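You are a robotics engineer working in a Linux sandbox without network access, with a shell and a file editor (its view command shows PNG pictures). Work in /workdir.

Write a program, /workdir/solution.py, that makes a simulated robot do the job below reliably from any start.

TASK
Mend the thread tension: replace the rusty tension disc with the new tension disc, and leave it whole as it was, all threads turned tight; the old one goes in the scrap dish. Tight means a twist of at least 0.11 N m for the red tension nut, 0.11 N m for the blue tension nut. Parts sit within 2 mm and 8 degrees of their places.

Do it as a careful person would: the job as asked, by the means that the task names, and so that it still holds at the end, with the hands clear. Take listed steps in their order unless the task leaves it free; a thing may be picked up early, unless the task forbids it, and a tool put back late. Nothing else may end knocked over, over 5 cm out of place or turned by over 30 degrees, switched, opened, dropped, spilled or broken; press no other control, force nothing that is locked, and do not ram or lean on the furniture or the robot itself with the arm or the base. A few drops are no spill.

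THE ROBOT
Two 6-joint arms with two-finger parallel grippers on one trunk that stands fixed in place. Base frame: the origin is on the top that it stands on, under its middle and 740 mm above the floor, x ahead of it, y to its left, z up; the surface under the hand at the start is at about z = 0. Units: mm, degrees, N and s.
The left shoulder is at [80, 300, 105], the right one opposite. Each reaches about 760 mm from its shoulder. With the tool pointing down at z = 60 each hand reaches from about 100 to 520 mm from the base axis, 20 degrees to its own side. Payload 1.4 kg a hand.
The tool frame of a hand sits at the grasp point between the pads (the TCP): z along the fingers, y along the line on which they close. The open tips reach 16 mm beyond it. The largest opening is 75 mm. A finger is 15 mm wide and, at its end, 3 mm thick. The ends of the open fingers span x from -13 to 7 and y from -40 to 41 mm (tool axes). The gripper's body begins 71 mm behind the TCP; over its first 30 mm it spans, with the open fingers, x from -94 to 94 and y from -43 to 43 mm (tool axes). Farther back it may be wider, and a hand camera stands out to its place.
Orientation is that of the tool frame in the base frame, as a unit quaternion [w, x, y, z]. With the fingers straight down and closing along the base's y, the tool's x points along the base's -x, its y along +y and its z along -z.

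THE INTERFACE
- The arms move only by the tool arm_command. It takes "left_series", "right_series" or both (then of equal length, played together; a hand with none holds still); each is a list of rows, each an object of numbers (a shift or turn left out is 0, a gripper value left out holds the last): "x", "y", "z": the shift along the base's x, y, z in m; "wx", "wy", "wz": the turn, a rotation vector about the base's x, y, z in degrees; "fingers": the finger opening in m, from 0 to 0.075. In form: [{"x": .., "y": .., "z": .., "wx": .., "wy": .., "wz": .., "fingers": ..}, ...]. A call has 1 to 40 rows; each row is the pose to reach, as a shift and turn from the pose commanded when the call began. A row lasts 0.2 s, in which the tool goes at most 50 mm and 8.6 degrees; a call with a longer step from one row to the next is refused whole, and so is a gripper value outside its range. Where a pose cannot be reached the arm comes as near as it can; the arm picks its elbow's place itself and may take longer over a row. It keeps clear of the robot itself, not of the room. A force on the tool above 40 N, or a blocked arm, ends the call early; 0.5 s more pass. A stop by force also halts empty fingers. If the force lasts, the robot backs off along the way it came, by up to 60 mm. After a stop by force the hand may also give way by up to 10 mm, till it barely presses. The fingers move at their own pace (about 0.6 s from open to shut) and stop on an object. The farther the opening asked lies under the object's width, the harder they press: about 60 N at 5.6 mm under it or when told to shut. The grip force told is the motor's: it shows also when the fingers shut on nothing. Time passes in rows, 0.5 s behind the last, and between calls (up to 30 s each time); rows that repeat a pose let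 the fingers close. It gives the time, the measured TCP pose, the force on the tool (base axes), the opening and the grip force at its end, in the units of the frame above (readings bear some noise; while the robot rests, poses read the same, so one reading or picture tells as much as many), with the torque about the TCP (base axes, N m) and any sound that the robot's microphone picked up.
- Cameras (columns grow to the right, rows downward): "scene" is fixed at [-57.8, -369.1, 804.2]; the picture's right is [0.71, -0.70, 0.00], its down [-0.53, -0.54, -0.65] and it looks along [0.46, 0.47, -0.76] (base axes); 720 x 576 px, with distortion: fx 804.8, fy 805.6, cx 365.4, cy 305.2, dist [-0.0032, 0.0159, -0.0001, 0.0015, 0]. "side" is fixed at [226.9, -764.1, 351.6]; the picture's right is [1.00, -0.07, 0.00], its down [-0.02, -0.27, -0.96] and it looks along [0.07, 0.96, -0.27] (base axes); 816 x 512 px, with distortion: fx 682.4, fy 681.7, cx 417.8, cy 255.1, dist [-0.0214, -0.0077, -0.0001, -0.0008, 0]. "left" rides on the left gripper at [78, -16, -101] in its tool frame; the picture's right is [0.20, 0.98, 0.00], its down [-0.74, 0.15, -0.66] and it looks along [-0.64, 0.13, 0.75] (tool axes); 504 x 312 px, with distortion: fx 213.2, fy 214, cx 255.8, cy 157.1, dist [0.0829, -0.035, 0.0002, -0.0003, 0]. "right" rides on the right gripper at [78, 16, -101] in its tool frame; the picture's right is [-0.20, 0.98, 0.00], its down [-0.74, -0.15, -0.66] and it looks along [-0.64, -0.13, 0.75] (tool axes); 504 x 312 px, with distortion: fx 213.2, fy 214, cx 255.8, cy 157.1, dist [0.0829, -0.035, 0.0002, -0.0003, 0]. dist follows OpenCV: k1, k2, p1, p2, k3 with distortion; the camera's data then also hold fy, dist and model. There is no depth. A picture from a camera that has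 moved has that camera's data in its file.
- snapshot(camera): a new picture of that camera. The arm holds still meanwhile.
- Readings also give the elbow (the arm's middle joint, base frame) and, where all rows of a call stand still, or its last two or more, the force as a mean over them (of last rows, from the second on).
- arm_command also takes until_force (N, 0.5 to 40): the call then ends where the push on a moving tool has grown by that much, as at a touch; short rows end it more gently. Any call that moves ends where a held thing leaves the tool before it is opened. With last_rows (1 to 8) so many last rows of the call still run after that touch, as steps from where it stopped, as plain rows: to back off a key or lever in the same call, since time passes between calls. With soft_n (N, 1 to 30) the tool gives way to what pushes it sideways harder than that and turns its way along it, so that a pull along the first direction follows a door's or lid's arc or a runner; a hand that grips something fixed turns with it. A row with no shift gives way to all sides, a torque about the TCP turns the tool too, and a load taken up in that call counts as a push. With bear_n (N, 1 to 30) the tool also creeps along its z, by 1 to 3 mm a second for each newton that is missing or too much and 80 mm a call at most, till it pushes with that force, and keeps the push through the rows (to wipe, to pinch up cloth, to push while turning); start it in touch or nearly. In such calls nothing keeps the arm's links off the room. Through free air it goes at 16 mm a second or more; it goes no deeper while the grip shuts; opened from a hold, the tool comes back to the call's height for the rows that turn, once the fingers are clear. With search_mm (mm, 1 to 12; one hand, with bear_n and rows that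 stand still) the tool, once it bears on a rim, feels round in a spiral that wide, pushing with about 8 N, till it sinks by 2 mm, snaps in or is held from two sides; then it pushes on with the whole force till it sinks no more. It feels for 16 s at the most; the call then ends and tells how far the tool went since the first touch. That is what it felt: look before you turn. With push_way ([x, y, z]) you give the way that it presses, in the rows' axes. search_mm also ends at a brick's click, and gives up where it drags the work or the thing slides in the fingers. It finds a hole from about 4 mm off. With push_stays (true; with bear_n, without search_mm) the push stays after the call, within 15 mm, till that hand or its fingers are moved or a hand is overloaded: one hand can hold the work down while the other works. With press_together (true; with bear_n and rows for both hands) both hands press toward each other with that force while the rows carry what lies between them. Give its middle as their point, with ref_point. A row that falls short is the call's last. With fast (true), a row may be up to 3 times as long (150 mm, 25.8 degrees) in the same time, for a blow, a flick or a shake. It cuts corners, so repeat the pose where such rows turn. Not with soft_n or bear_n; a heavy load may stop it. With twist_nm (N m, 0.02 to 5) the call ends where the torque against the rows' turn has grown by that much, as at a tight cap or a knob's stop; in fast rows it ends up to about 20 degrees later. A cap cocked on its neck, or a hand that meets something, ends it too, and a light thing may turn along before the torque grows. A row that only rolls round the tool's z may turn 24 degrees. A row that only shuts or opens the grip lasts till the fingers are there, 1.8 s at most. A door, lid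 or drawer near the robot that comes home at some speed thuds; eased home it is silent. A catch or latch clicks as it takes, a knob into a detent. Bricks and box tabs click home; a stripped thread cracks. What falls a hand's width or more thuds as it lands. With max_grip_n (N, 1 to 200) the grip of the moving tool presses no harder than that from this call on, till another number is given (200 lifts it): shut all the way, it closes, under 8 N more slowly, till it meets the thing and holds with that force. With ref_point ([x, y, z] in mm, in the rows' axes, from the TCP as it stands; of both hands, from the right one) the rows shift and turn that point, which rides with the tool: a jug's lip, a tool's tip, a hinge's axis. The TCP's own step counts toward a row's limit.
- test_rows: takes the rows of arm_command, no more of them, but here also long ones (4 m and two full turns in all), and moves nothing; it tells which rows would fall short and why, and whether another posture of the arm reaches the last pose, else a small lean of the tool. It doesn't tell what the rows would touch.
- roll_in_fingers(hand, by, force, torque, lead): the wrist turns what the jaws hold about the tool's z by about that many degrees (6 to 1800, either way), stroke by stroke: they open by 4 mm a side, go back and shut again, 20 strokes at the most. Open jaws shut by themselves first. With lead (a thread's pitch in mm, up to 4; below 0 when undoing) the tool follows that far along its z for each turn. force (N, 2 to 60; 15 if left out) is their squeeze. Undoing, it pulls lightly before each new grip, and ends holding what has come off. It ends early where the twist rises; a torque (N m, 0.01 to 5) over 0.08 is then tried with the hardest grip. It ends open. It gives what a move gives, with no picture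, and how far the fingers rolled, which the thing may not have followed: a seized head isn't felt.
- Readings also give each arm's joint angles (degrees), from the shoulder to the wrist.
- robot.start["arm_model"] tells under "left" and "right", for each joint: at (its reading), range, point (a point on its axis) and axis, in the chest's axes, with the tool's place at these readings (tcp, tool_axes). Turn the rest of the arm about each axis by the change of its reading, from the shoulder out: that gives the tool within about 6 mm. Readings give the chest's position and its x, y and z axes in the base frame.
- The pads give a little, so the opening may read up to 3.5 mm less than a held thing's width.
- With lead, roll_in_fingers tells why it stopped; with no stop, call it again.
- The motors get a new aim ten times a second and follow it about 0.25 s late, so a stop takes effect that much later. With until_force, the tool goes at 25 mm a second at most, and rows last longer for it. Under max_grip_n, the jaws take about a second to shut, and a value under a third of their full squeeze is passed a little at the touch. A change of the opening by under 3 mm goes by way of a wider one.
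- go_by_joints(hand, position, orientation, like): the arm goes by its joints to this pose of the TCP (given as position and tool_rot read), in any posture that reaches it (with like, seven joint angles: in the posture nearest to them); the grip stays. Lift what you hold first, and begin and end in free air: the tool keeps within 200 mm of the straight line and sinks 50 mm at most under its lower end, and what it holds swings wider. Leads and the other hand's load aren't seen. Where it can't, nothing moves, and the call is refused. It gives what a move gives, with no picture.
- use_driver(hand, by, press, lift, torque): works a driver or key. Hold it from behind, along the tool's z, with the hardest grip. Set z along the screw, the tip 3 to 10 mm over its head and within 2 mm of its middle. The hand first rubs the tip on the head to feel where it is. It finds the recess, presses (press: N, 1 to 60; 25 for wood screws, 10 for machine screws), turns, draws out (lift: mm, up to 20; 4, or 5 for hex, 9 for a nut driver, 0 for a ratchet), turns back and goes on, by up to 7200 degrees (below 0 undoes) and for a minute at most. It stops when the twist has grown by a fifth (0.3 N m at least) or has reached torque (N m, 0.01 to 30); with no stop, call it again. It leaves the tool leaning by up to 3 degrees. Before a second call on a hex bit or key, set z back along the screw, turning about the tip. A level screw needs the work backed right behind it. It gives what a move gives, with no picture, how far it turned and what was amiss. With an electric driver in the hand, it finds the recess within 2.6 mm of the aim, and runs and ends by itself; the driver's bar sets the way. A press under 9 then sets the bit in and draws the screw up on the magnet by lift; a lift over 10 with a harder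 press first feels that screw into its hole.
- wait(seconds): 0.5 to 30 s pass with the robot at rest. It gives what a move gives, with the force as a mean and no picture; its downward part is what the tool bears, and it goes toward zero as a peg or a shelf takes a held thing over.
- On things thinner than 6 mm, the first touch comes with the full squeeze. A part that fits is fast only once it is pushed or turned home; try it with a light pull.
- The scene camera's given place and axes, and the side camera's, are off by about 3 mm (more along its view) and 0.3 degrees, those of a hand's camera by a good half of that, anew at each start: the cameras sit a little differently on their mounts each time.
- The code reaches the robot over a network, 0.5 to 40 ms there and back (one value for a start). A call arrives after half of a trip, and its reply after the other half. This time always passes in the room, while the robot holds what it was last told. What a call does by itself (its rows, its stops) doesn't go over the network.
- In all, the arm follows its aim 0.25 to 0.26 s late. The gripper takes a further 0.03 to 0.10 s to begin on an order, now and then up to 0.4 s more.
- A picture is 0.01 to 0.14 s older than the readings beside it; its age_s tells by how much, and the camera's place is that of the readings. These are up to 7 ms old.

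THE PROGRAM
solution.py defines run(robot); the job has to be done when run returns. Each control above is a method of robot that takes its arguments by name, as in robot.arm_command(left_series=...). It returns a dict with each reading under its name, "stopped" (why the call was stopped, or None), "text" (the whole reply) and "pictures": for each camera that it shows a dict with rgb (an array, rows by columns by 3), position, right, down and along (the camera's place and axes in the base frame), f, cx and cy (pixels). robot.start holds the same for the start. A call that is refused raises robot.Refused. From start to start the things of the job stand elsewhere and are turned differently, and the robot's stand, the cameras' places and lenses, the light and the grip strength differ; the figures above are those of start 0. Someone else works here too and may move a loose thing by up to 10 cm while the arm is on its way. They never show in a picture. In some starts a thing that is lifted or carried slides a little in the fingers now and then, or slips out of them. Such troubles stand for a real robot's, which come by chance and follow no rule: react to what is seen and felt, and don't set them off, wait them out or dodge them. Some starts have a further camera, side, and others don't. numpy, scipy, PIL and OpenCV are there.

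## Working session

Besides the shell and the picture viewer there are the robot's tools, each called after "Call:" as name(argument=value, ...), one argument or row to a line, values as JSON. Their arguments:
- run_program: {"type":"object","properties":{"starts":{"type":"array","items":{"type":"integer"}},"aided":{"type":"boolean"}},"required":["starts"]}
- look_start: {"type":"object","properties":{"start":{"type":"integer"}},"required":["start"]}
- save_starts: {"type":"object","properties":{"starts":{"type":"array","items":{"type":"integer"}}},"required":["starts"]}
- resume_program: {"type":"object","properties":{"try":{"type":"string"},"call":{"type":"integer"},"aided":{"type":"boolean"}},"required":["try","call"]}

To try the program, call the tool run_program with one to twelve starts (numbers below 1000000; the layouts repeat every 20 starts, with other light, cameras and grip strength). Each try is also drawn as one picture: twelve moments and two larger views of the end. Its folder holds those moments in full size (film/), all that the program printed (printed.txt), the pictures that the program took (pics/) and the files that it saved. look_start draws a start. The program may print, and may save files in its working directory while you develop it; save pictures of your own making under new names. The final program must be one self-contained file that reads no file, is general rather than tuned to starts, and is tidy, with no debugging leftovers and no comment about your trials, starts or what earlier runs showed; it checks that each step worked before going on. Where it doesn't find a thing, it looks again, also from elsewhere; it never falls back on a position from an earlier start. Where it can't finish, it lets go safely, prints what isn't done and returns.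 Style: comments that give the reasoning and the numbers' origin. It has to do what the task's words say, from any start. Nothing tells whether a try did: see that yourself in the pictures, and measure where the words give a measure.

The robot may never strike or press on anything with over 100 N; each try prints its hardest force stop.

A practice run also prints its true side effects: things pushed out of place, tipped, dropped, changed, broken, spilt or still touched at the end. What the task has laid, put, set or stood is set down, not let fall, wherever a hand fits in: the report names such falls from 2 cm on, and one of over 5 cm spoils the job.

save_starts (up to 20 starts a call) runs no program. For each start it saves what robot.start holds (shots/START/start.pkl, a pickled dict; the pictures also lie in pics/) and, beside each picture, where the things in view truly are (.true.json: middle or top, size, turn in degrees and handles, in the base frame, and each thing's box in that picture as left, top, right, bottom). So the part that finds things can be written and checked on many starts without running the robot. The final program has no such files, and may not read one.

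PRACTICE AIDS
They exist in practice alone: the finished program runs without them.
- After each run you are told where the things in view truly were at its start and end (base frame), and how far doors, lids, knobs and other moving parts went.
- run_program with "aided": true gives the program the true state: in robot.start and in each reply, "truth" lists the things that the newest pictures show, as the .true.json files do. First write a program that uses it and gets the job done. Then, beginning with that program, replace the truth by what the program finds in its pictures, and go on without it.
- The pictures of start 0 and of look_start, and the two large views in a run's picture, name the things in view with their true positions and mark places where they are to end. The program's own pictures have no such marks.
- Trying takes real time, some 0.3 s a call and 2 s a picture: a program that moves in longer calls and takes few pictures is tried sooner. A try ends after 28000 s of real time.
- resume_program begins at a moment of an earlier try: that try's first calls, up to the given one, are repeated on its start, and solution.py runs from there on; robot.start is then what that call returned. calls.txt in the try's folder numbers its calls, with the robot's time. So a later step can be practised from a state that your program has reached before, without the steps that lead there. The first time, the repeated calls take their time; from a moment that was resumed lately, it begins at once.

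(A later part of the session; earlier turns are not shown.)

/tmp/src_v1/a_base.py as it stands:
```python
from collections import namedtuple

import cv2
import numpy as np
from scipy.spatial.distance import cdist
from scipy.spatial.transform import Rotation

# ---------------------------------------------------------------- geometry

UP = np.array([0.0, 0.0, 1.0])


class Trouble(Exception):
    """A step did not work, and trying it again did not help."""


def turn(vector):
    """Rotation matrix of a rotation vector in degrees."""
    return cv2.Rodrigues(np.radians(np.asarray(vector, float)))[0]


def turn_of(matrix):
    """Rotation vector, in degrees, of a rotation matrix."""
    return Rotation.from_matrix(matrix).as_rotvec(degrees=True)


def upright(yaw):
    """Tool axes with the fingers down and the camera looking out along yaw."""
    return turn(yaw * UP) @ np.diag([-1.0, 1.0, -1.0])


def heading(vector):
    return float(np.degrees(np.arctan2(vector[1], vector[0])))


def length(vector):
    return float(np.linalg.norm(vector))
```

```bash
cd /workdir && cat src/a_base.py src/b_vision.py
```

```text
"""Replace the rusty tension disc on the red post, and leave both nuts tight.

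The left hand does the job alone. It undoes the red nut, lays the nut and the
five parts under it on the tray, sets the rusty disc in the scrap dish, builds
the stack up again on the new disc, and tightens both nuts.

The holes leave 0.6 mm of play, while the arm's readings are millimetres and
degrees off. So the hand's camera is fitted to the outlines of the block and the
tray at every stop, and a Kalman filter learns the arm's errors from the fits.
Units are mm, degrees and N.
"""
from collections import namedtuple
from functools import partial

import cv2
import numpy as np
from scipy.spatial.distance import cdist
from scipy.spatial.transform import Rotation

# ---------------------------------------------------------------- geometry

UP = np.array([0.0, 0.0, 1.0])


class Trouble(Exception):
    """A step did not work, and trying it again did not help."""


def turn(vector):
    """Rotation matrix of a rotation vector in degrees."""
    return cv2.Rodrigues(np.radians(np.asarray(vector, float)))[0]


def turn_of(matrix):
    """Rotation vector, in degrees, of a rotation matrix."""
    return Rotation.from_matrix(matrix).as_rotvec(degrees=True)


def upright(yaw):
    """Tool axes with the fingers down and the camera looking out along yaw."""
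    return turn(yaw * UP) @ np.diag([-1.0, 1.0, -1.0])


def heading(vector):
    return float(np.degrees(np.arctan2(vector[1], vector[0])))


def length(vector):
    return float(np.linalg.norm(vector))


# ---------------------------------------------------------------- outlines
# An outline is a row of points on a thing's silhouette, each with its tangent
# and its outward direction. Sizes were measured in calibrated pictures, as the
# edges appear there (rounded corners make them a little smaller than drawn).

# Weights of R, G and B that make the inside of an outline the brighter side.
BRIGHT, DARK = (0.33, 0.34, 0.33), (0, -1, 0)
RED, BLUE = (1, -1, 0), (-1, 0, 1)
WOOD, WOOD_ON_GREEN = (1, 0, -1), (1, -0.5, -0.5)

# Block frame: x from the red post to the blue one, origin on the table.
RED_POST, BLUE_POST = np.array([-45.0, 0.0]), np.array([45.0, 0.0])
RED_DOT, BLUE_DOT = np.array([-45.0, -28.0]), np.array([45.0, -28.0])
DOT_Z, NUT_Z = 29.3, 101.0
# Tray frame: two rows of four pegs, 60 mm by 70 mm apart.
PEGS = [np.array([x, y]) for y in (-35.0, 35.0) for x in (-90.0, -30.0, 30.0, 90.0)]
TIP = 15.05                  # the fingers' flat ends, along the tool's z


def circle(centre, radius, count):
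    angle = (np.arange(count) + 0.5) * 2 * np.pi / count
    out = np.c_[np.cos(angle), np.sin(angle)]
    return centre + radius * out, out


def rectangle(half_x, half_y, corner, apart, rounded=False):
    """Points about so far apart; sharp corners are left out."""
    points, outs = [], []
    along_x = np.linspace(-1, 1, int(2 * half_x / apart)) * (half_x - corner - 1)
    along_y = np.linspace(-1, 1, int(2 * half_y / apart)) * (half_y - corner - 1)
    for side in (1, -1):
        points += [(x, side * half_y) for x in along_x] + [(side * half_x, y) for y in along_y]
        outs += [(0, side)] * len(along_x) + [(side, 0)] * len(along_y)
    if rounded:
        arc, out = circle(np.zeros(2), corner, 24)
        points += list(arc + np.sign(out) * [half_x - corner, half_y - corner])
        outs += list(out)
    return np.array(points, float), np.array(outs, float)


def prism(shape, near_z, far_z, eye):
    """Seen from above, an upright prism ends at its foot on the near side, at its top beyond."""
    points, out = shape
    near = ((eye[:2] - points) * out).sum(1) > 0
    zero = np.zeros(len(points))
    return (np.c_[points, np.where(near, near_z, far_z)],
            np.c_[-out[:, 1], out[:, 0], zero], np.c_[out, zero])


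def flanks(centre, radius, low, high, eye, count):
    """The two upright silhouette lines of a cylinder."""
    to_eye = eye[:2] - centre
    spread = np.arccos(min(1.0, radius / length(to_eye)))
    angle = np.repeat(np.arctan2(to_eye[1], to_eye[0]) + np.array([spread, -spread]), count)
    out = np.c_[np.cos(angle), np.sin(angle), 0 * angle]
    z = np.tile(low + (high - low) * (np.arange(count) + 0.5) / count, 2)
    return np.c_[centre + radius * out[:, :2], z], np.tile(UP, (2 * count, 1)), out


def in_line_of_sight(points, eye, centre, radius, low, high):
    """Which points have this upright cylinder before or behind them."""
    ray = eye - points
    ends = np.sort(np.clip((np.array([[low], [high]]) - points[:, 2]) / ray[:, 2], -1e3, 1), 0)
    nearest = ((centre - points[:, :2]) * ray[:, :2]).sum(1) / (ray[:, :2] ** 2).sum(1)
    along = np.clip(nearest, ends[0], ends[1])[:, None]
    return np.linalg.norm(points[:, :2] + along * ray[:, :2] - centre, axis=1) < radius


class Outlines:
    """All outline points of a thing that are clear of its own other bodies."""

    def __init__(self, lines, bodies, eye):
        # lines: (kind, colour weights, outline, index of the body it belongs to)
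        counts = [len(line[2][0]) for line in lines]
        points, tangents, outs = (np.vstack([line[2][i] for line in lines]) for i in range(3))
        kinds, weights, owners = (np.repeat([line[i] for line in lines], counts, 0) for i in (0, 1, 3))
        clear = np.ones(len(points), bool)
        for index, body in enumerate(bodies):
            clear &= (owners == index) | ~in_line_of_sight(points, eye, *body)
        self.points, self.tangents, self.outs = points[clear], tangents[clear], outs[clear]
        self.kinds, self.weights = kinds[clear], weights[clear]


def block_outlines(eye, red_nut_on):
    lines = [("plate", BRIGHT, prism(rectangle(87.9, 37.85, 12.3, 4, True), 22.0, 28.0, eye), -1)]
    bodies = []
    for post, dot, colour in ((RED_POST, RED_DOT, RED), (BLUE_POST, BLUE_DOT, BLUE)):
        lines.append(("dot", colour, prism(circle(dot, 4.62, 20), DOT_Z, DOT_Z, eye), -1))
        # The stack, the wire thread guide behind it, and the nut.
        bodies += [(post, 17.5, 28, 75), (post, 12, 75, 93), (post + [0, 30], 5, 28, 58),
                   (post, 13.5, 92, 107)]
        if red_nut_on or colour is BLUE:
            own = len(bodies) - 1
            lines += [("nut", colour, prism(circle(post, 12.04, 36), 95.9, 105.7, eye), own),
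                      ("nut", colour, flanks(post, 12.04, 95.9, 105.7, eye, 3), own)]
    return Outlines(lines, bodies, eye)


def tray_outlines(eye, taken):
    points, out = rectangle(124.85, 69.95, 3, 2.5)
    lines = [(kind, WOOD_ON_GREEN, prism((points[own], out[own]), 0.7, 9.05, eye), -1)
             for kind, own in (("end", out[:, 0] != 0), ("side", out[:, 1] != 0))]
    bodies = []
    for index, peg in enumerate(PEGS):
        own = len(bodies)
        bodies.append((peg, 9, 6, 20))
        if index in taken:
            bodies.append((peg, 17.5, 19, 20 + max(12, taken[index])))
            continue
        bodies.append((peg, 3.8, 20, 32))
        lines += [("peg", WOOD, prism(circle(peg, 7.4, 20), 6.35, 19.25, eye), own),
                  ("peg", WOOD, flanks(peg, 7.4, 6.35, 19.25, eye, 4), own),
                  ("pin", WOOD, prism(circle(peg, 2.23, 10), 19.25, 30.3, eye), own + 1)]
    return Outlines(lines, bodies, eye)


def finger_outlines(opening):
    """Tool frame. Per edge: its ends (y counted from the pad), points, outward direction."""
    edges = [((-28.79, 0.82, -12), (-8.39, 0.09, 11), 14, (-0.8, 0, 0.6)),
             ((-3, 0.25, TIP), (4, 0.25, TIP), 6, (0, 0, 1)),
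             ((6.07, 0.6, TIP), (6.07, 1.4, TIP), 3, (0.7, 0, 0.7)),
             ((6.8, 2.9, 13), (6.9, 6.56, -8), 14, (0, 1, 0))]
    lines = []
    for mirror in np.array([[1, 1, 1], [1, -1, 1]]):
        for first, last, count, out in edges:
            points = (np.linspace(first, last, count) + [0, opening / 2, 0]) * mirror
            tangent = (points[-1] - points[0]) / length(points[-1] - points[0])
            outline = points, np.tile(tangent, (count, 1)), np.tile(out * mirror, (count, 1))
            lines.append(("finger", DARK, outline, -1))
    return Outlines(lines, [], None)


def finger_hulls(opening):
    """Corners of the convex pieces of the two fingers, in the tool frame."""
    pieces = ([(6, 0, 15), (-4, 0, 15), (7, 3, 14), (7, 6.5, -8), (-29, 0, -12)],
              [(7, 6.5, -8), (-29, 0, -12), (-50, 0, -42), (10, 0, -72), (10, 22, -50), (10, 23, -72)])
    return [(np.array(piece) + [0, opening / 2, 0]) * [1, side, 1]
            for piece in pieces for side in (1, -1)]


# ---------------------------------------------------------------- pictures

class Picture:
    """A picture of the hand's camera, with its colour cast taken out."""

    def __init__(self, data):
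        self.data = data
        rgb = data["rgb"].astype(np.float32)
        # The gripper's body is neutral grey and always fills the bottom middle.
        grey = np.median(rgb[285:305, 170:290].reshape(-1, 3), 0)
        self.rgb = rgb * (grey.mean() / grey)
        self.height, self.width = rgb.shape[:2]
        self.covered = np.zeros(rgb.shape[:2], np.uint8)
        self.covered[240:, 90:440] = 1

    def pixels(self, points):
        """Pixels of points given in the camera's axes."""
        k1, k2, p1, p2 = self.data["dist"][:4]
        depth = np.maximum(points[..., 2], 1e-3)
        x, y = points[..., 0] / depth, points[..., 1] / depth
        r2 = np.minimum(x * x + y * y, 2.5)       # the lens model holds only inside the picture
        scale = 1 + k1 * r2 + k2 * r2 * r2
        u = x * scale + 2 * p1 * x * y + p2 * (r2 + 2 * x * x)
        v = y * scale + p1 * (r2 + 2 * y * y) + 2 * p2 * x * y
        return np.stack([self.data["cx"] + self.data["f"] * u, self.data["cy"] + self.data["fy"] * v], -1)

    def on_plane(self, pixel, camera, z):
        """Where a pixel's ray meets the level plane z."""
        data = self.data
        lens = np.array([[data["f"], 0, data["cx"]], [0, data["fy"], data["cy"]], [0, 0, 1]])
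        flat = cv2.undistortPoints(np.array([[pixel]], float), lens, np.array(data["dist"]))[0, 0]
        eye, axes = camera
        ray = axes @ np.r_[flat, 1]
        return eye + ray * (z - eye[2]) / min(ray[2], -1e-3)

    def cover(self, points):
        """Mark the hull of these points (camera axes) as hiding what lies behind."""
        hull = cv2.convexHull(np.round(self.pixels(points)).astype(np.int32))
        cv2.fillConvexPoly(self.covered, hull, 1)
        cv2.polylines(self.covered, [hull], True, 1, 7)

    def shows(self, points, pixels, behind_fingers=True):
        u, v = pixels[..., 0], pixels[..., 1]
        inside = ((points[..., 2] > 20) & (u > 4) & (u < self.width - 5) & (v > 4) & (v < self.height - 5))
        if behind_fingers:
            inside &= self.covered[np.clip(v, 0, self.height - 1).astype(int),
                                   np.clip(u, 0, self.width - 1).astype(int)] == 0
        return inside

    def sample(self, pixels, image=None):
        pixels = np.clip(pixels, -10, 1000).astype(np.float32)
        return cv2.remap(self.rgb if image is None else image, pixels[..., 0], pixels[..., 1],
                         cv2.INTER_LINEAR, borderMode=cv2.BORDER_REPLICATE)

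    def mask(self, colour):
        """Pixels of one of the job's plain colours, by ratios that shading leaves alone."""
        r, g, b = np.moveaxis(cv2.GaussianBlur(self.rgb, (0, 0), 0.8), -1, 0) + 5
        found = {"red": (r > 1.9 * g) & (r > 1.9 * b) & (g < 1.35 * b),
                 "blue": (b > 1.4 * r) & (b > 1.2 * g),
                 "wood": (r > 1.4 * b) & (r - g > 0.25 * (r - b)) & (r - g < 0.65 * (r - b)),
                 "green": (g > 1.12 * r) & (g > 1.08 * b)}[colour]
        return (found & (self.covered == 0)).astype(np.uint8)

    def from_above(self, image, camera, z, grid):
        """An image laid onto the plane z at the grid's x and y; zero where it shows nothing."""
        eye, axes = camera
        points = (np.dstack([grid, np.full(grid.shape[:2], z)]) - eye) @ axes
        pixels = self.pixels(points)
        return self.sample(pixels, image.astype(np.float32)) * self.shows(points, pixels)

    def edges(self, outlines, camera, reach, behind_fingers=True):
        """Seek each outline point's edge along its normal, up to reach pixels either way.

        Gives which points are in view, the edges' pixels, the normals, and the
        steps in colour (zero where there is no edge).
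        """
        eye, axes = camera
        points = (outlines.points - eye) @ axes
        pixels = self.pixels(points)
        along = self.pixels(points + 0.1 * outlines.tangents @ axes) - pixels
        along /= np.maximum(np.linalg.norm(along, axis=1), 1e-9)[:, None]
        normals = np.c_[along[:, 1], -along[:, 0]]
        outward = self.pixels(points + 0.1 * outlines.outs @ axes) - pixels
        normals *= np.sign((normals * outward).sum(1))[:, None]
        seen = self.shows(points, pixels, behind_fingers)

        steps = np.arange(-reach - 2, reach + 2.01, 0.5)
        line = pixels[:, None] + steps[None, :, None] * normals[:, None]
        colours = sum(self.sample(line + side * along[:, None]) for side in (-0.8, 0, 0.8)) / 3
        value = (colours * outlines.weights[:, None]).sum(-1)
        drop = (value[:, :-4] + value[:, 1:-3] - value[:, 3:-1] - value[:, 4:]) / 2
        steps = steps[2:-2]
        nearness = 1 - 0.3 * (steps[1:-1] / (reach + 1)) ** 2
        best, rows = np.argmax(drop[:, 1:-1] * nearness, 1) + 1, np.arange(len(drop))
        before, peak, after = (drop[rows, best + i] for i in (-1, 0, 1))
        bend = np.minimum(before - 2 * peak + after, -1e-6)
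        offsets = steps[best] + 0.5 * np.clip(0.5 * (before - after) / bend, -1, 1)
        found = seen & (peak > 5) & (peak >= before) & (peak >= after)     # grain stays under 5
        return seen, pixels + offsets[:, None] * normals, normals, peak * found


# ---------------------------------------------------------------- first guesses

CELL = 2.5
TABLE_GRID = np.dstack(np.meshgrid(np.arange(0, 560, CELL), np.arange(-420, 620, CELL), indexing="ij"))


def guess_block(picture, camera):
    """Poses (x, y, yaw) that put a red and a blue blob on the nuts or the dots, best first."""
    marks = {}
    for colour, post, dot in (("red", RED_POST, RED_DOT), ("blue", BLUE_POST, BLUE_DOT)):
        marks[colour] = []
        _, _, stats, centres = cv2.connectedComponentsWithStats(picture.mask(colour))
        for area, centre in zip(stats[1:, 4], centres[1:]):
            for own, z, face in ((post, NUT_Z, 560.0), (dot, DOT_Z, 55.0)):      # mm^2 seen aslant
                place = picture.on_plane(centre, camera, z)
                depth = (place - camera[0]) @ camera[1][:, 2]
                misfit = abs(np.log(area * (depth / picture.data["f"]) ** 2 / face))
                if misfit < 1 and area > 8:
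                    marks[colour].append((own, place[:2], misfit))
    guesses = []
    for red_own, red, red_misfit in marks["red"]:
        for blue_own, blue, blue_misfit in marks["blue"]:
            stretch = abs(length(blue - red) - length(blue_own - red_own))
            if stretch < 20:             # a camera 6 degrees off stretches the pair that much
                yaw = heading(blue - red) - heading(blue_own - red_own)
                middle = (red + blue) / 2 - turn(yaw * UP)[:2, :2] @ (red_own + blue_own) / 2
                misfit = stretch / 10 + red_misfit + blue_misfit + 2 * (red_own[1] != blue_own[1])
                guesses.append((misfit, np.r_[middle, (yaw + 270) % 360 - 270]))
    return [pose for _, pose in sorted(guesses, key=lambda guess: guess[0])[:4]]


def guess_tray(picture, camera):
    """Poses that lay the rim and pegs on wood colour, and the floor on no table green."""
    wood = cv2.GaussianBlur(picture.from_above(picture.mask("wood"), camera, 11, TABLE_GRID), (0, 0), 1.5)
    green = picture.from_above(picture.mask("green"), camera, 11, TABLE_GRID)
    if wood.sum() * CELL ** 2 < 1200:           # less than a third of the rim
        return []
    span = np.arange(-150, 151, CELL)
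    patch = np.dstack(np.meshgrid(span, span, indexing="ij"))
    guesses = []
    for yaw in range(-180, 0, 4):               # the tray looks the same after half a turn
        own = patch @ turn(yaw * UP)[:2, :2]
        edge = np.maximum(np.abs(own[..., 0]) - 122, np.abs(own[..., 1]) - 67)
        pegs = np.min([np.linalg.norm(own - peg, axis=-1) for peg in PEGS], 0)
        wooden = ((np.abs(edge) < 5) | (pegs < 10)).astype(np.float32)
        score = (cv2.filter2D(wood, -1, wooden, borderType=cv2.BORDER_CONSTANT)
                 - 0.3 * cv2.filter2D(green, -1, (edge < -6).astype(np.float32), borderType=cv2.BORDER_CONSTANT))
        best = np.unravel_index(np.argmax(score), score.shape)
        guesses.append((-score[best], np.r_[TABLE_GRID[best], yaw]))
    return [pose for _, pose in sorted(guesses, key=lambda guess: guess[0])[:3]]


def find_dish(picture, camera):
    """Middle of the scrap dish, and the share of its face that shows red; None if there is none.

    Seen on the plane at half its height, the dish is a red box of some 130 by 115 mm.
    """
    red = picture.from_above(picture.mask("red"), camera, 15, TABLE_GRID)
    seen = picture.from_above(np.ones(picture.covered.shape), camera, 15, TABLE_GRID)
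    span = np.arange(-110, 111, CELL)
    patch = np.dstack(np.meshgrid(span, span, indexing="ij"))
    found = []
    for yaw in range(0, 180, 10):
        box = (np.abs(patch @ turn(yaw * UP)[:2, :2]) < [65, 57]).all(-1).astype(np.float32)
        # What stands before the dish is not red either, so that counts less than red does.
        score = cv2.filter2D(red - 0.3 * (seen - red), -1, box / box.sum(), borderType=cv2.BORDER_CONSTANT)
        best = np.unravel_index(np.argmax(cv2.GaussianBlur(score, (0, 0), 2)), score.shape)
        found.append((score[best], TABLE_GRID[best]))
    share, middle = max(found, key=lambda item: item[0])
    return (middle, share) if share > 0.3 else None


def rust_heights(picture, camera):
    """Heights at which rust colour shows on the side of the red post's stack (block frame)."""
    eye, axes = camera
    angles = np.radians(heading(eye[:2] - RED_POST) + np.linspace(-40, 40, 15))
    heights = np.arange(50, 96, 0.5)
    points = np.stack(np.broadcast_arrays(RED_POST[0] + 16 * np.cos(angles), RED_POST[1] + 16 * np.sin(angles),
                                          heights[:, None]), -1)
    r, g, _ = picture.sample(picture.pixels((points - eye) @ axes)).mean(1).T
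    rust = (r - g) / (r + g)                 # 0.15 to 0.3 on the disc, under 0.05 on steel and felt
    return heights[rust > max(0.08, 0.6 * rust.max())]


def bare_pegs(picture, camera):
    """For each peg in view, how much of its shoulder shows as wood (tray frame)."""
    eye, axes = camera
    shares = {}
    for index, peg in enumerate(PEGS):
        points = (np.c_[circle(peg, 5.8, 16)[0], np.full(16, 19.5)] - eye) @ axes
        pixels = picture.pixels(points)
        if picture.shows(points, pixels).all():
            shares[index] = picture.sample(pixels[None], picture.mask("wood").astype(np.float32)).mean()
    return shares


def rim_arcs(part):
    """Points, from the foot's middle along the tool's axes, and tangents of a part's far and near rim."""
    points, tangents = [], []
    for (radius, height), angles in zip(part.rims, (np.linspace(120, 240, 19), np.linspace(-55, 55, 10))):
        cos, sin = np.cos(np.radians(angles)), np.sin(np.radians(angles))
        points.append(np.c_[radius * cos, radius * sin, np.full(len(cos), -height)])
        tangents.append(np.c_[-sin, cos, 0 * cos])
    return np.vstack(points), np.vstack(tangents)


def find_held(picture, camera, part, foot):
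    """How far a held part lies from where it is thought to be, along the tool's x."""
    eye, axes = camera
    points, tangents = rim_arcs(part)
    shifts = np.arange(-6, 6.01, 0.1)
    places = (points + foot + shifts[:, None, None] * [1, 0, 0] - eye) @ axes
    pixels = picture.pixels(places)
    along = picture.pixels(places + 0.1 * tangents @ axes) - pixels
    normals = along[..., ::-1] * [1, -1] / np.linalg.norm(along, axis=-1, keepdims=True)
    steps = np.linalg.norm(picture.sample(pixels + 0.8 * normals) - picture.sample(pixels - 0.8 * normals), axis=-1)
    return shifts[np.argmax(np.sqrt(steps).mean(1) - 0.04 * shifts ** 2)]
```

```bash
cd /workdir && cat src/c_arm.py src/d_hand.py
```

```text
# ---------------------------------------------------------------- the arm, as its motors read it

# Half the width of each joint's friction band in degrees, from stepping it to and fro.
FRICTION = np.array([0.3, 0.7, 0.5, 0.45, 0.3, 0.4])
# A dying shake, in friction bands, leaves every joint in the middle of its band.
SHAKE = (2.4, -2.1, 1.8, -1.5, 1.2, -0.9, 0.6, -0.3, 0)


class Arm:
    """Kinematics and rows of one arm."""

    def __init__(self, robot, side):
        self.robot, self.side = robot, side
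        model = robot.start["arm_model"][side]
        self.real = [i for i, (low, high) in enumerate(model["range"]) if high > low]
        chest, axes = np.array(robot.start["chest position"]), np.array(robot.start["chest axes"])
        self.home = np.array(model["at"])[self.real]
        self.limits = np.array(model["range"])[self.real]
        self.points = np.array(model["point"])[self.real] @ axes + chest
        self.axes = np.array(model["axis"])[self.real] @ axes
        self.axes /= np.linalg.norm(self.axes, axis=1)[:, None]
        self.home_pose = (np.array(model["tcp"]) @ axes + chest,
                          Rotation.from_matrix(axes.T @ np.array(model["tool_axes"]).T).as_matrix())
        self.take(robot.start)
        self.aim = self.joints.copy()          # where the arm is meant to be
        self.command = self.joints.copy()      # what it is told, to get it there
        self.way = np.zeros(6)                 # which way each joint went last, -1 to 1
        self.stops = []                        # (joints, way, command - joints) in free air
        self.in_step = True                    # whether the command is known

    def forward(self, joints):
        """TCP, tool axes, and the Jacobian (mm and degrees per degree)."""
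        rotation, shift, points, axes = np.eye(3), np.zeros(3), [], []
        for point, axis, angle in zip(self.points, self.axes, joints - self.home):
            points.append(rotation @ point + shift)
            axes.append(rotation @ axis)
            step = turn(axis * angle)
            shift = shift + rotation @ (point - step @ point)
            rotation = rotation @ step
        tcp, axes = rotation @ self.home_pose[0] + shift, np.array(axes)
        jacobian = np.vstack([np.radians(np.cross(axes, tcp - np.array(points))).T, axes.T])
        return tcp, rotation @ self.home_pose[1], jacobian

    def inverse(self, tcp, tool, near):
        """Joint angles for a pose, or None if it is too far away."""
        joints = np.array(near, float)
        for _ in range(50):
            place, axes, jacobian = self.forward(joints)
            error = np.r_[tcp - place, turn_of(tool @ axes.T)]
            if np.abs(error).max() < 0.005:
                return joints
            step = np.linalg.solve(jacobian.T @ jacobian + 1e-4 * np.eye(6), jacobian.T @ error)
            joints += step * min(1, 15 / np.abs(step).max())
        return None

    def take(self, reply):
        """Keep a reply's readings. The TCP reads finer than the joints, so they come from it."""
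        self.reply = reply
        w, x, y, z = reply[self.side + "_tool_rot"]
        coarse = np.array(reply[self.side + "_joint angles"])[self.real]
        place, axes, jacobian = self.forward(coarse)
        error = np.r_[reply[self.side + "_position"] - place,
                      turn_of(Rotation.from_quat([x, y, z, w]).as_matrix() @ axes.T)]
        self.joints = coarse + np.linalg.solve(jacobian.T @ jacobian + 1e-3 * np.eye(6), jacobian.T @ error)
        self.opening = reply[self.side + "_opening"]
        self.grip = reply[self.side + "_finger_force"]
        self.force = np.array(reply[self.side + "_wrist_force"])

    def leads(self, postures, ways):
        """How far the command must lie beyond each posture: the sag, and the friction the way each
        joint goes. Both change smoothly with posture, so they are regressed on the stops so far."""
        leads = ways * FRICTION
        if self.stops:
            at, went, lead = map(np.array, zip(*self.stops[-150:]))
            near = np.exp(-cdist(np.vstack([at, postures]), at, "sqeuclidean") / (2 * 50 ** 2))
            for joint in range(6):
                # Spreads in degrees: sag 0.5 + 0.6 by posture, friction 0.2 + 0.1, a stop's own 0.1 to 0.16.
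                both = np.outer(np.r_[went[:, joint], ways[:, joint]], went[:, joint])
                kernel = 0.5 ** 2 + 0.6 ** 2 * near + both * (0.2 ** 2 + 0.1 ** 2 * near)
                scatter = np.diag((0.1 + 0.06 * np.abs(went[:, joint])) ** 2)
                leads[:, joint] += kernel[len(at):] @ np.linalg.solve(
                    kernel[:len(at)] + scatter, lead[:, joint] - went[:, joint] * FRICTION[joint])
        return leads

    def split(self, commands, scale):
        """Put in more rows where a step comes near a row's limits of 50 mm and 8.6 degrees."""
        rows = [self.command]
        for command in commands:
            (first, first_axes, _), (last, last_axes, _) = self.forward(rows[-1]), self.forward(command)
            size = max(length(last - first) / 44, length(turn_of(last_axes @ first_axes.T)) / 7.8) / scale
            rows += list(np.linspace(rows[-1], command, int(size) + 2)[1:])
        return rows[1:]

    def play(self, path, opening=None, shake=(), free=True, **options):
        """Go through joint angles, one set a row, then shake. False if a call ended early.

        With free, the move ends in free air, so that where it ends tells about sag and friction.
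        """
        ways = [self.way]
        for before, joints in zip([self.aim] + path, path):
            ways.append(np.clip(ways[-1] + 8 * (joints - before), -1, 1))
        postures = np.array(path + path[-1:] * len(shake))
        ways = np.array(ways[1:] + [np.zeros(6)] * len(shake))
        commands = postures + self.leads(postures, ways)
        commands[len(path):] += np.outer(shake, FRICTION)
        commands = self.split(commands, 3 if options.get("fast") else 1)
        for first in range(0, len(commands), 40):
            origin, origin_axes, _ = self.forward(self.command)
            rows = []
            for command in commands[first:first + 40]:
                tcp, axes, _ = self.forward(command)
                values = np.r_[(tcp - origin) / 1000, turn_of(axes @ origin_axes.T)]
                rows.append(dict(zip(("x", "y", "z", "wx", "wy", "wz"), map(float, values))))
                if opening is not None:
                    rows[-1]["fingers"] = float(opening) / 1000
            self.take(self.robot.arm_command(**{self.side + "_series": rows}, **options))
            if self.reply["stopped"] or any("out of reach" in key for key in self.reply):
                self.way, self.in_step = np.zeros(6), False
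                self.reckon_command()
                return False
            self.command = command
        self.aim, self.way = postures[-1], ways[-1]
        if free and self.in_step:
            self.stops.append((self.joints, self.way, self.command - self.joints))
        elif free:
            self.reckon_command()
            self.in_step = len(shake) > 0
        return True

    def reckon_command(self):
        """After a stop the robot has changed the command by itself: reckon it from the readings."""
        self.aim = self.joints.copy()
        self.command = self.aim + self.leads(self.aim[None], self.way[None])[0]

    def swing(self, joints, **options):
        """Turn all joints evenly to these angles, 3 degrees a row (under 35 mm at full stretch)."""
        count = int(np.abs(joints - self.aim).max() / 3) + 1
        return self.play(list(np.linspace(self.aim, joints, count + 1)[1:]), **options)


# ---------------------------------------------------------------- the hand, where it truly is

# The left camera on its mount, in the tool frame (task sheet, to more digits from the pictures' data).
MOUNT_PLACE = np.array([77.73, -16.25, -101.82])
MOUNT_AXES = turn([-34.340, -27.958, 74.724])

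# The filter's state: what the joints' readings are off by, how three joints sag under the arm's
# weight, a shift and turn of the tool that these do not explain, the camera's seat on its mount,
# and x, y and yaw of the block and of the tray.
OFFSET, SAG, REST, SEAT = slice(0, 6), slice(6, 9), slice(9, 15), slice(15, 21)
PLACE = {"block": slice(21, 24), "tray": slice(24, 27)}
REST_SPREAD = np.array([0.7] * 3 + [0.25] * 3)      # mm, degrees: left over when many views are fitted
SPREAD = np.r_[2, 1.5, 1.5, 3, 3, 2, [0.7] * 3, REST_SPREAD, [1.5] * 3, [0.15] * 3, [30, 30, 15] * 2]
EDGE_NOISE = 0.45            # pixels: three times an edge's scatter, as neighbours err alike


class Hand:
    """The left hand. A Kalman filter over its pictures tells where it and the things truly are."""

    def __init__(self, robot):
        self.robot, self.arm = robot, Arm(robot, "left")
        self.state = np.zeros(len(SPREAD))
        self.state[SAG] = -0.8, -0.3, -0.3
        self.covariance = np.diag(SPREAD ** 2)
        self.last_view = self.arm.joints
        self.known = set()           # things whose place the state holds
        self.red_nut_on = True
        self.taken = {}              # peg: height of what lies on it
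        self.load = None             # corners of the held part, in the tool frame

    # -- poses

    def bend(self, joints, state):
        """True minus read joint angles. A joint's share in lifting the TCP stands for its load."""
        bend = state[OFFSET].copy()
        bend[1:4] += state[SAG] * self.arm.forward(joints)[2][2, 1:4] / 5
        return bend

    def pose(self, state=None, joints=None):
        state = self.state if state is None else state
        joints = self.arm.joints if joints is None else joints
        tcp, tool, _ = self.arm.forward(joints + self.bend(joints, state))
        return tcp + state[REST][:3], turn(state[REST][3:]) @ tool

    def joints_for(self, tcp, tool, near=None):
        """Read joint angles for a true pose. Where the wrist would come within 3 degrees of its
        end, or the elbow would straighten, the tool leans outward about the fingertips instead."""
        near = self.arm.aim if near is None else near
        rest = self.state[REST]
        tips = tcp + TIP * tool[:, 2] - rest[:3]
        outward = np.cross(tips - self.arm.points[0], UP)
        for lean in np.r_[0:12:0.5, 12:70:2]:
            leaning = turn(lean * outward / length(outward)) @ turn(-rest[3:]) @ tool
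            joints = self.arm.inverse(tips - TIP * leaning[:, 2], leaning, near)
            if joints is not None:
                joints = joints - self.bend(joints - self.bend(joints, self.state), self.state)
                margin = np.minimum(joints - self.arm.limits[:, 0], self.arm.limits[:, 1] - joints)
                if margin.min() > 3 and margin[2] > 20:
                    return joints
        raise Trouble("a place is out of the arm's reach")

    def mount(self, state=None):
        seat = (self.state if state is None else state)[SEAT]
        return MOUNT_PLACE + seat[:3], MOUNT_AXES @ turn(seat[3:])

    def camera(self, frame=None, state=None):
        """The camera's place and axes: in the base frame, a thing's, or that of the "fingers"."""
        state = self.state if state is None else state
        eye, axes = self.mount(state)
        if frame == "fingers":
            return eye, axes
        tcp, tool = self.pose(state)
        eye, axes = tcp + tool @ eye, tool @ axes
        if frame is None:
            return eye, axes
        x, y, yaw = state[PLACE[frame]]
        back = turn(-yaw * UP)
        return back @ (eye - [x, y, 0]), back @ axes

    def point(self, thing, own, z):
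        """A point of the block or the tray, in the base frame."""
        x, y, yaw = self.state[PLACE[thing]]
        return turn(yaw * UP) @ np.r_[own, z] + [x, y, 0]

    # -- looking

    def snap(self):
        picture = Picture(self.robot.snapshot(camera="left")["pictures"]["left"])
        eye, axes = self.mount()
        for hull in finger_hulls(self.arm.opening) + ([] if self.load is None else [self.load]):
            picture.cover((hull - eye) @ axes)
        # The unexplained rest is new after some 25 degrees of travel, and a little so at every view.
        keep = 0.96 * np.exp(-length(self.arm.joints - self.last_view) / 25)
        self.last_view = self.arm.joints
        self.state[REST] *= keep
        self.covariance[REST] *= keep
        self.covariance[:, REST] *= keep
        self.covariance[REST, REST] += np.diag((1 - keep ** 2) * REST_SPREAD ** 2)
        for place in PLACE.values():         # neither block nor tray is fixed to the table
            self.covariance[place, place] += 0.1 ** 2 * np.eye(3)
        return picture

    def outlines(self, thing, eye):
        if thing == "fingers":
            return finger_outlines(self.arm.opening)
        return block_outlines(eye, self.red_nut_on) if thing == "block" else tray_outlines(eye, self.taken)

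    def fit(self, picture, thing, prior, covariance, reaches):
        """Pull a thing's outlines onto the picture's edges.

        Gives the share of its visible points that then lie on an edge, those
        points, and the new state and covariance.
        """
        state, size = prior.copy(), len(prior)
        certainty = np.linalg.inv(covariance)
        for reach in reaches:
            eye, axes = self.camera(thing, state)
            moved = [self.camera(thing, state + step) for step in 0.01 * np.eye(size)]
            camera_by_state = np.array([np.r_[(e - eye) @ axes, np.radians(turn_of(axes.T @ a))]
                                        for e, a in moved]).T / 0.01
            outlines = self.outlines(thing, eye)
            seen, edges, normals, steps = picture.edges(outlines, (eye, axes), reach, thing != "fingers")
            found = steps > 0
            if found.sum() < 25:
                return 0.0, outlines.points[:0], prior, covariance
            points, normals = (outlines.points[found] - eye) @ axes, normals[found]
            pixels = picture.pixels(points)
            gaps = ((edges[found] - pixels) * normals).sum(1)
            slope = np.stack([((picture.pixels(points + step) - pixels) * normals).sum(1) / 0.01
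                              for step in 0.01 * np.eye(3)], 1)
            # Blur fattens or thins each kind of outline by some 0.2 pixels: one more unknown each.
            kinds = outlines.kinds[found][:, None] == np.unique(outlines.kinds[found])
            design = np.c_[np.c_[-slope, np.cross(slope, points)] @ camera_by_state, kinds]
            pull = np.r_[certainty @ (prior - state), np.zeros(kinds.shape[1])]
            left = gaps
            for scale in reach / np.array([2, 4, 6, 8]) + 0.1:       # stray edges count ever less
                weights = np.minimum(steps[found] / 20, 1) ** 2 / (1 + (left / scale) ** 2) / EDGE_NOISE ** 2
                normal = design.T @ (design * weights[:, None])
                normal[:size, :size] += certainty
                normal[size:, size:] += np.eye(kinds.shape[1]) / 0.2 ** 2
                change = np.linalg.solve(normal, design.T @ (weights * gaps) + pull)
                left = gaps - design @ change
            state = state + change[:size]
        found[found] = np.abs(left) < 0.8
        # A thing shifted along its sides still fits there, so each kind of outline must fit in part.
        shares = [2 * found[own].mean() for own in seen & (outlines.kinds == np.unique(outlines.kinds)[:, None])
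                  if own.sum() > 20]
        return min(shares + [found[seen].mean()]), outlines.points[found], state, np.linalg.inv(normal)[:size, :size]

    def track(self, picture, thing):
        """Update the state from a thing that is about where it was. False if it is not."""
        share, points, state, covariance = self.fit(picture, thing, self.state, self.covariance, (7, 4, 2, 2))
        # A true fit has 0.8 or more, and lies within 8 sigma even when the arm is bearing on something.
        change = state - self.state
        if share < 0.62 or len(points) < 35 or change @ np.linalg.solve(self.covariance, change) > 10 ** 2:
            return False
        self.state, self.covariance = state, covariance
        return True

    def recognise(self, picture, thing):
        """Find a thing anywhere in the picture."""
        place = PLACE[thing]
        covariance = self.covariance.copy()
        covariance[place], covariance[:, place] = 0, 0
        covariance[place, place] = np.diag(SPREAD[place] ** 2)
        for guess in (guess_block if thing == "block" else guess_tray)(picture, self.camera()):
            prior = self.state.copy()
            prior[place] = guess
            share, points, state, after = self.fit(picture, thing, prior, covariance, (12, 10, 8, 6, 4, 3, 2, 2))
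            # The tray's corners are all alike: it takes more than its width along a side, or both sides.
            if share > 0.72 and len(points) > 90 and (thing == "block" or any(np.ptp(points[:, :2], axis=0) > [150, 139])):
                self.state, self.covariance = state, after
                self.known.add(thing)
                return True
        return False

    # -- moving

    def line(self, tcp, tool, step):
        """Joint angles along the way to a pose, at most step mm and 7 degrees a row. The way
        curves round the arm's base, as a straight one might bring the camera too near it."""
        origin, origin_tool = self.pose(joints=self.arm.aim)
        base = self.arm.points[0]
        sweep = (heading(tcp - base) - heading(origin - base) + 180) % 360 - 180
        back = turn(-sweep * UP)
        shift, swing = back @ (tcp - base) + base - origin, turn_of(back @ tool @ origin_tool.T)
        arc = np.radians(sweep) * max(length((end - base)[:2]) for end in (origin, tcp))
        count = int(max(np.hypot(length(shift), arc) / step, length(swing + sweep * UP) / 7)) + 1
        path = [self.arm.aim]
        for share in np.arange(1, count + 1) / count:
            about = turn(share * sweep * UP)
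            path.append(self.joints_for(base + about @ (origin + share * shift - base),
                                        about @ turn(share * swing) @ origin_tool, path[-1]))
        return path[1:]

    def go(self, tcp, tool, step=30, **options):
        return self.arm.play(self.line(tcp, tool, step), **options)

    def roll(self, tcp, yaw, step=18, **options):
        """Turn the upright tool about itself to this yaw."""
        origin, tool = self.pose(joints=self.arm.aim)
        middle = heading(origin - self.arm.points[0])
        first = middle + (heading(-tool[:, 0]) - middle + 180) % 360 - 180
        count = int(abs(yaw - first) / step) + 1
        path = [self.arm.aim]
        for share in np.arange(1, count + 1) / count:
            path.append(self.joints_for(origin + share * (tcp - origin), upright(first + share * (yaw - first)), path[-1]))
        return self.arm.play(path[1:], fast=step > 8, **options)

    def set_fingers(self, opening, **options):
        self.arm.play([self.arm.aim], opening=opening, free=False, **options)
```

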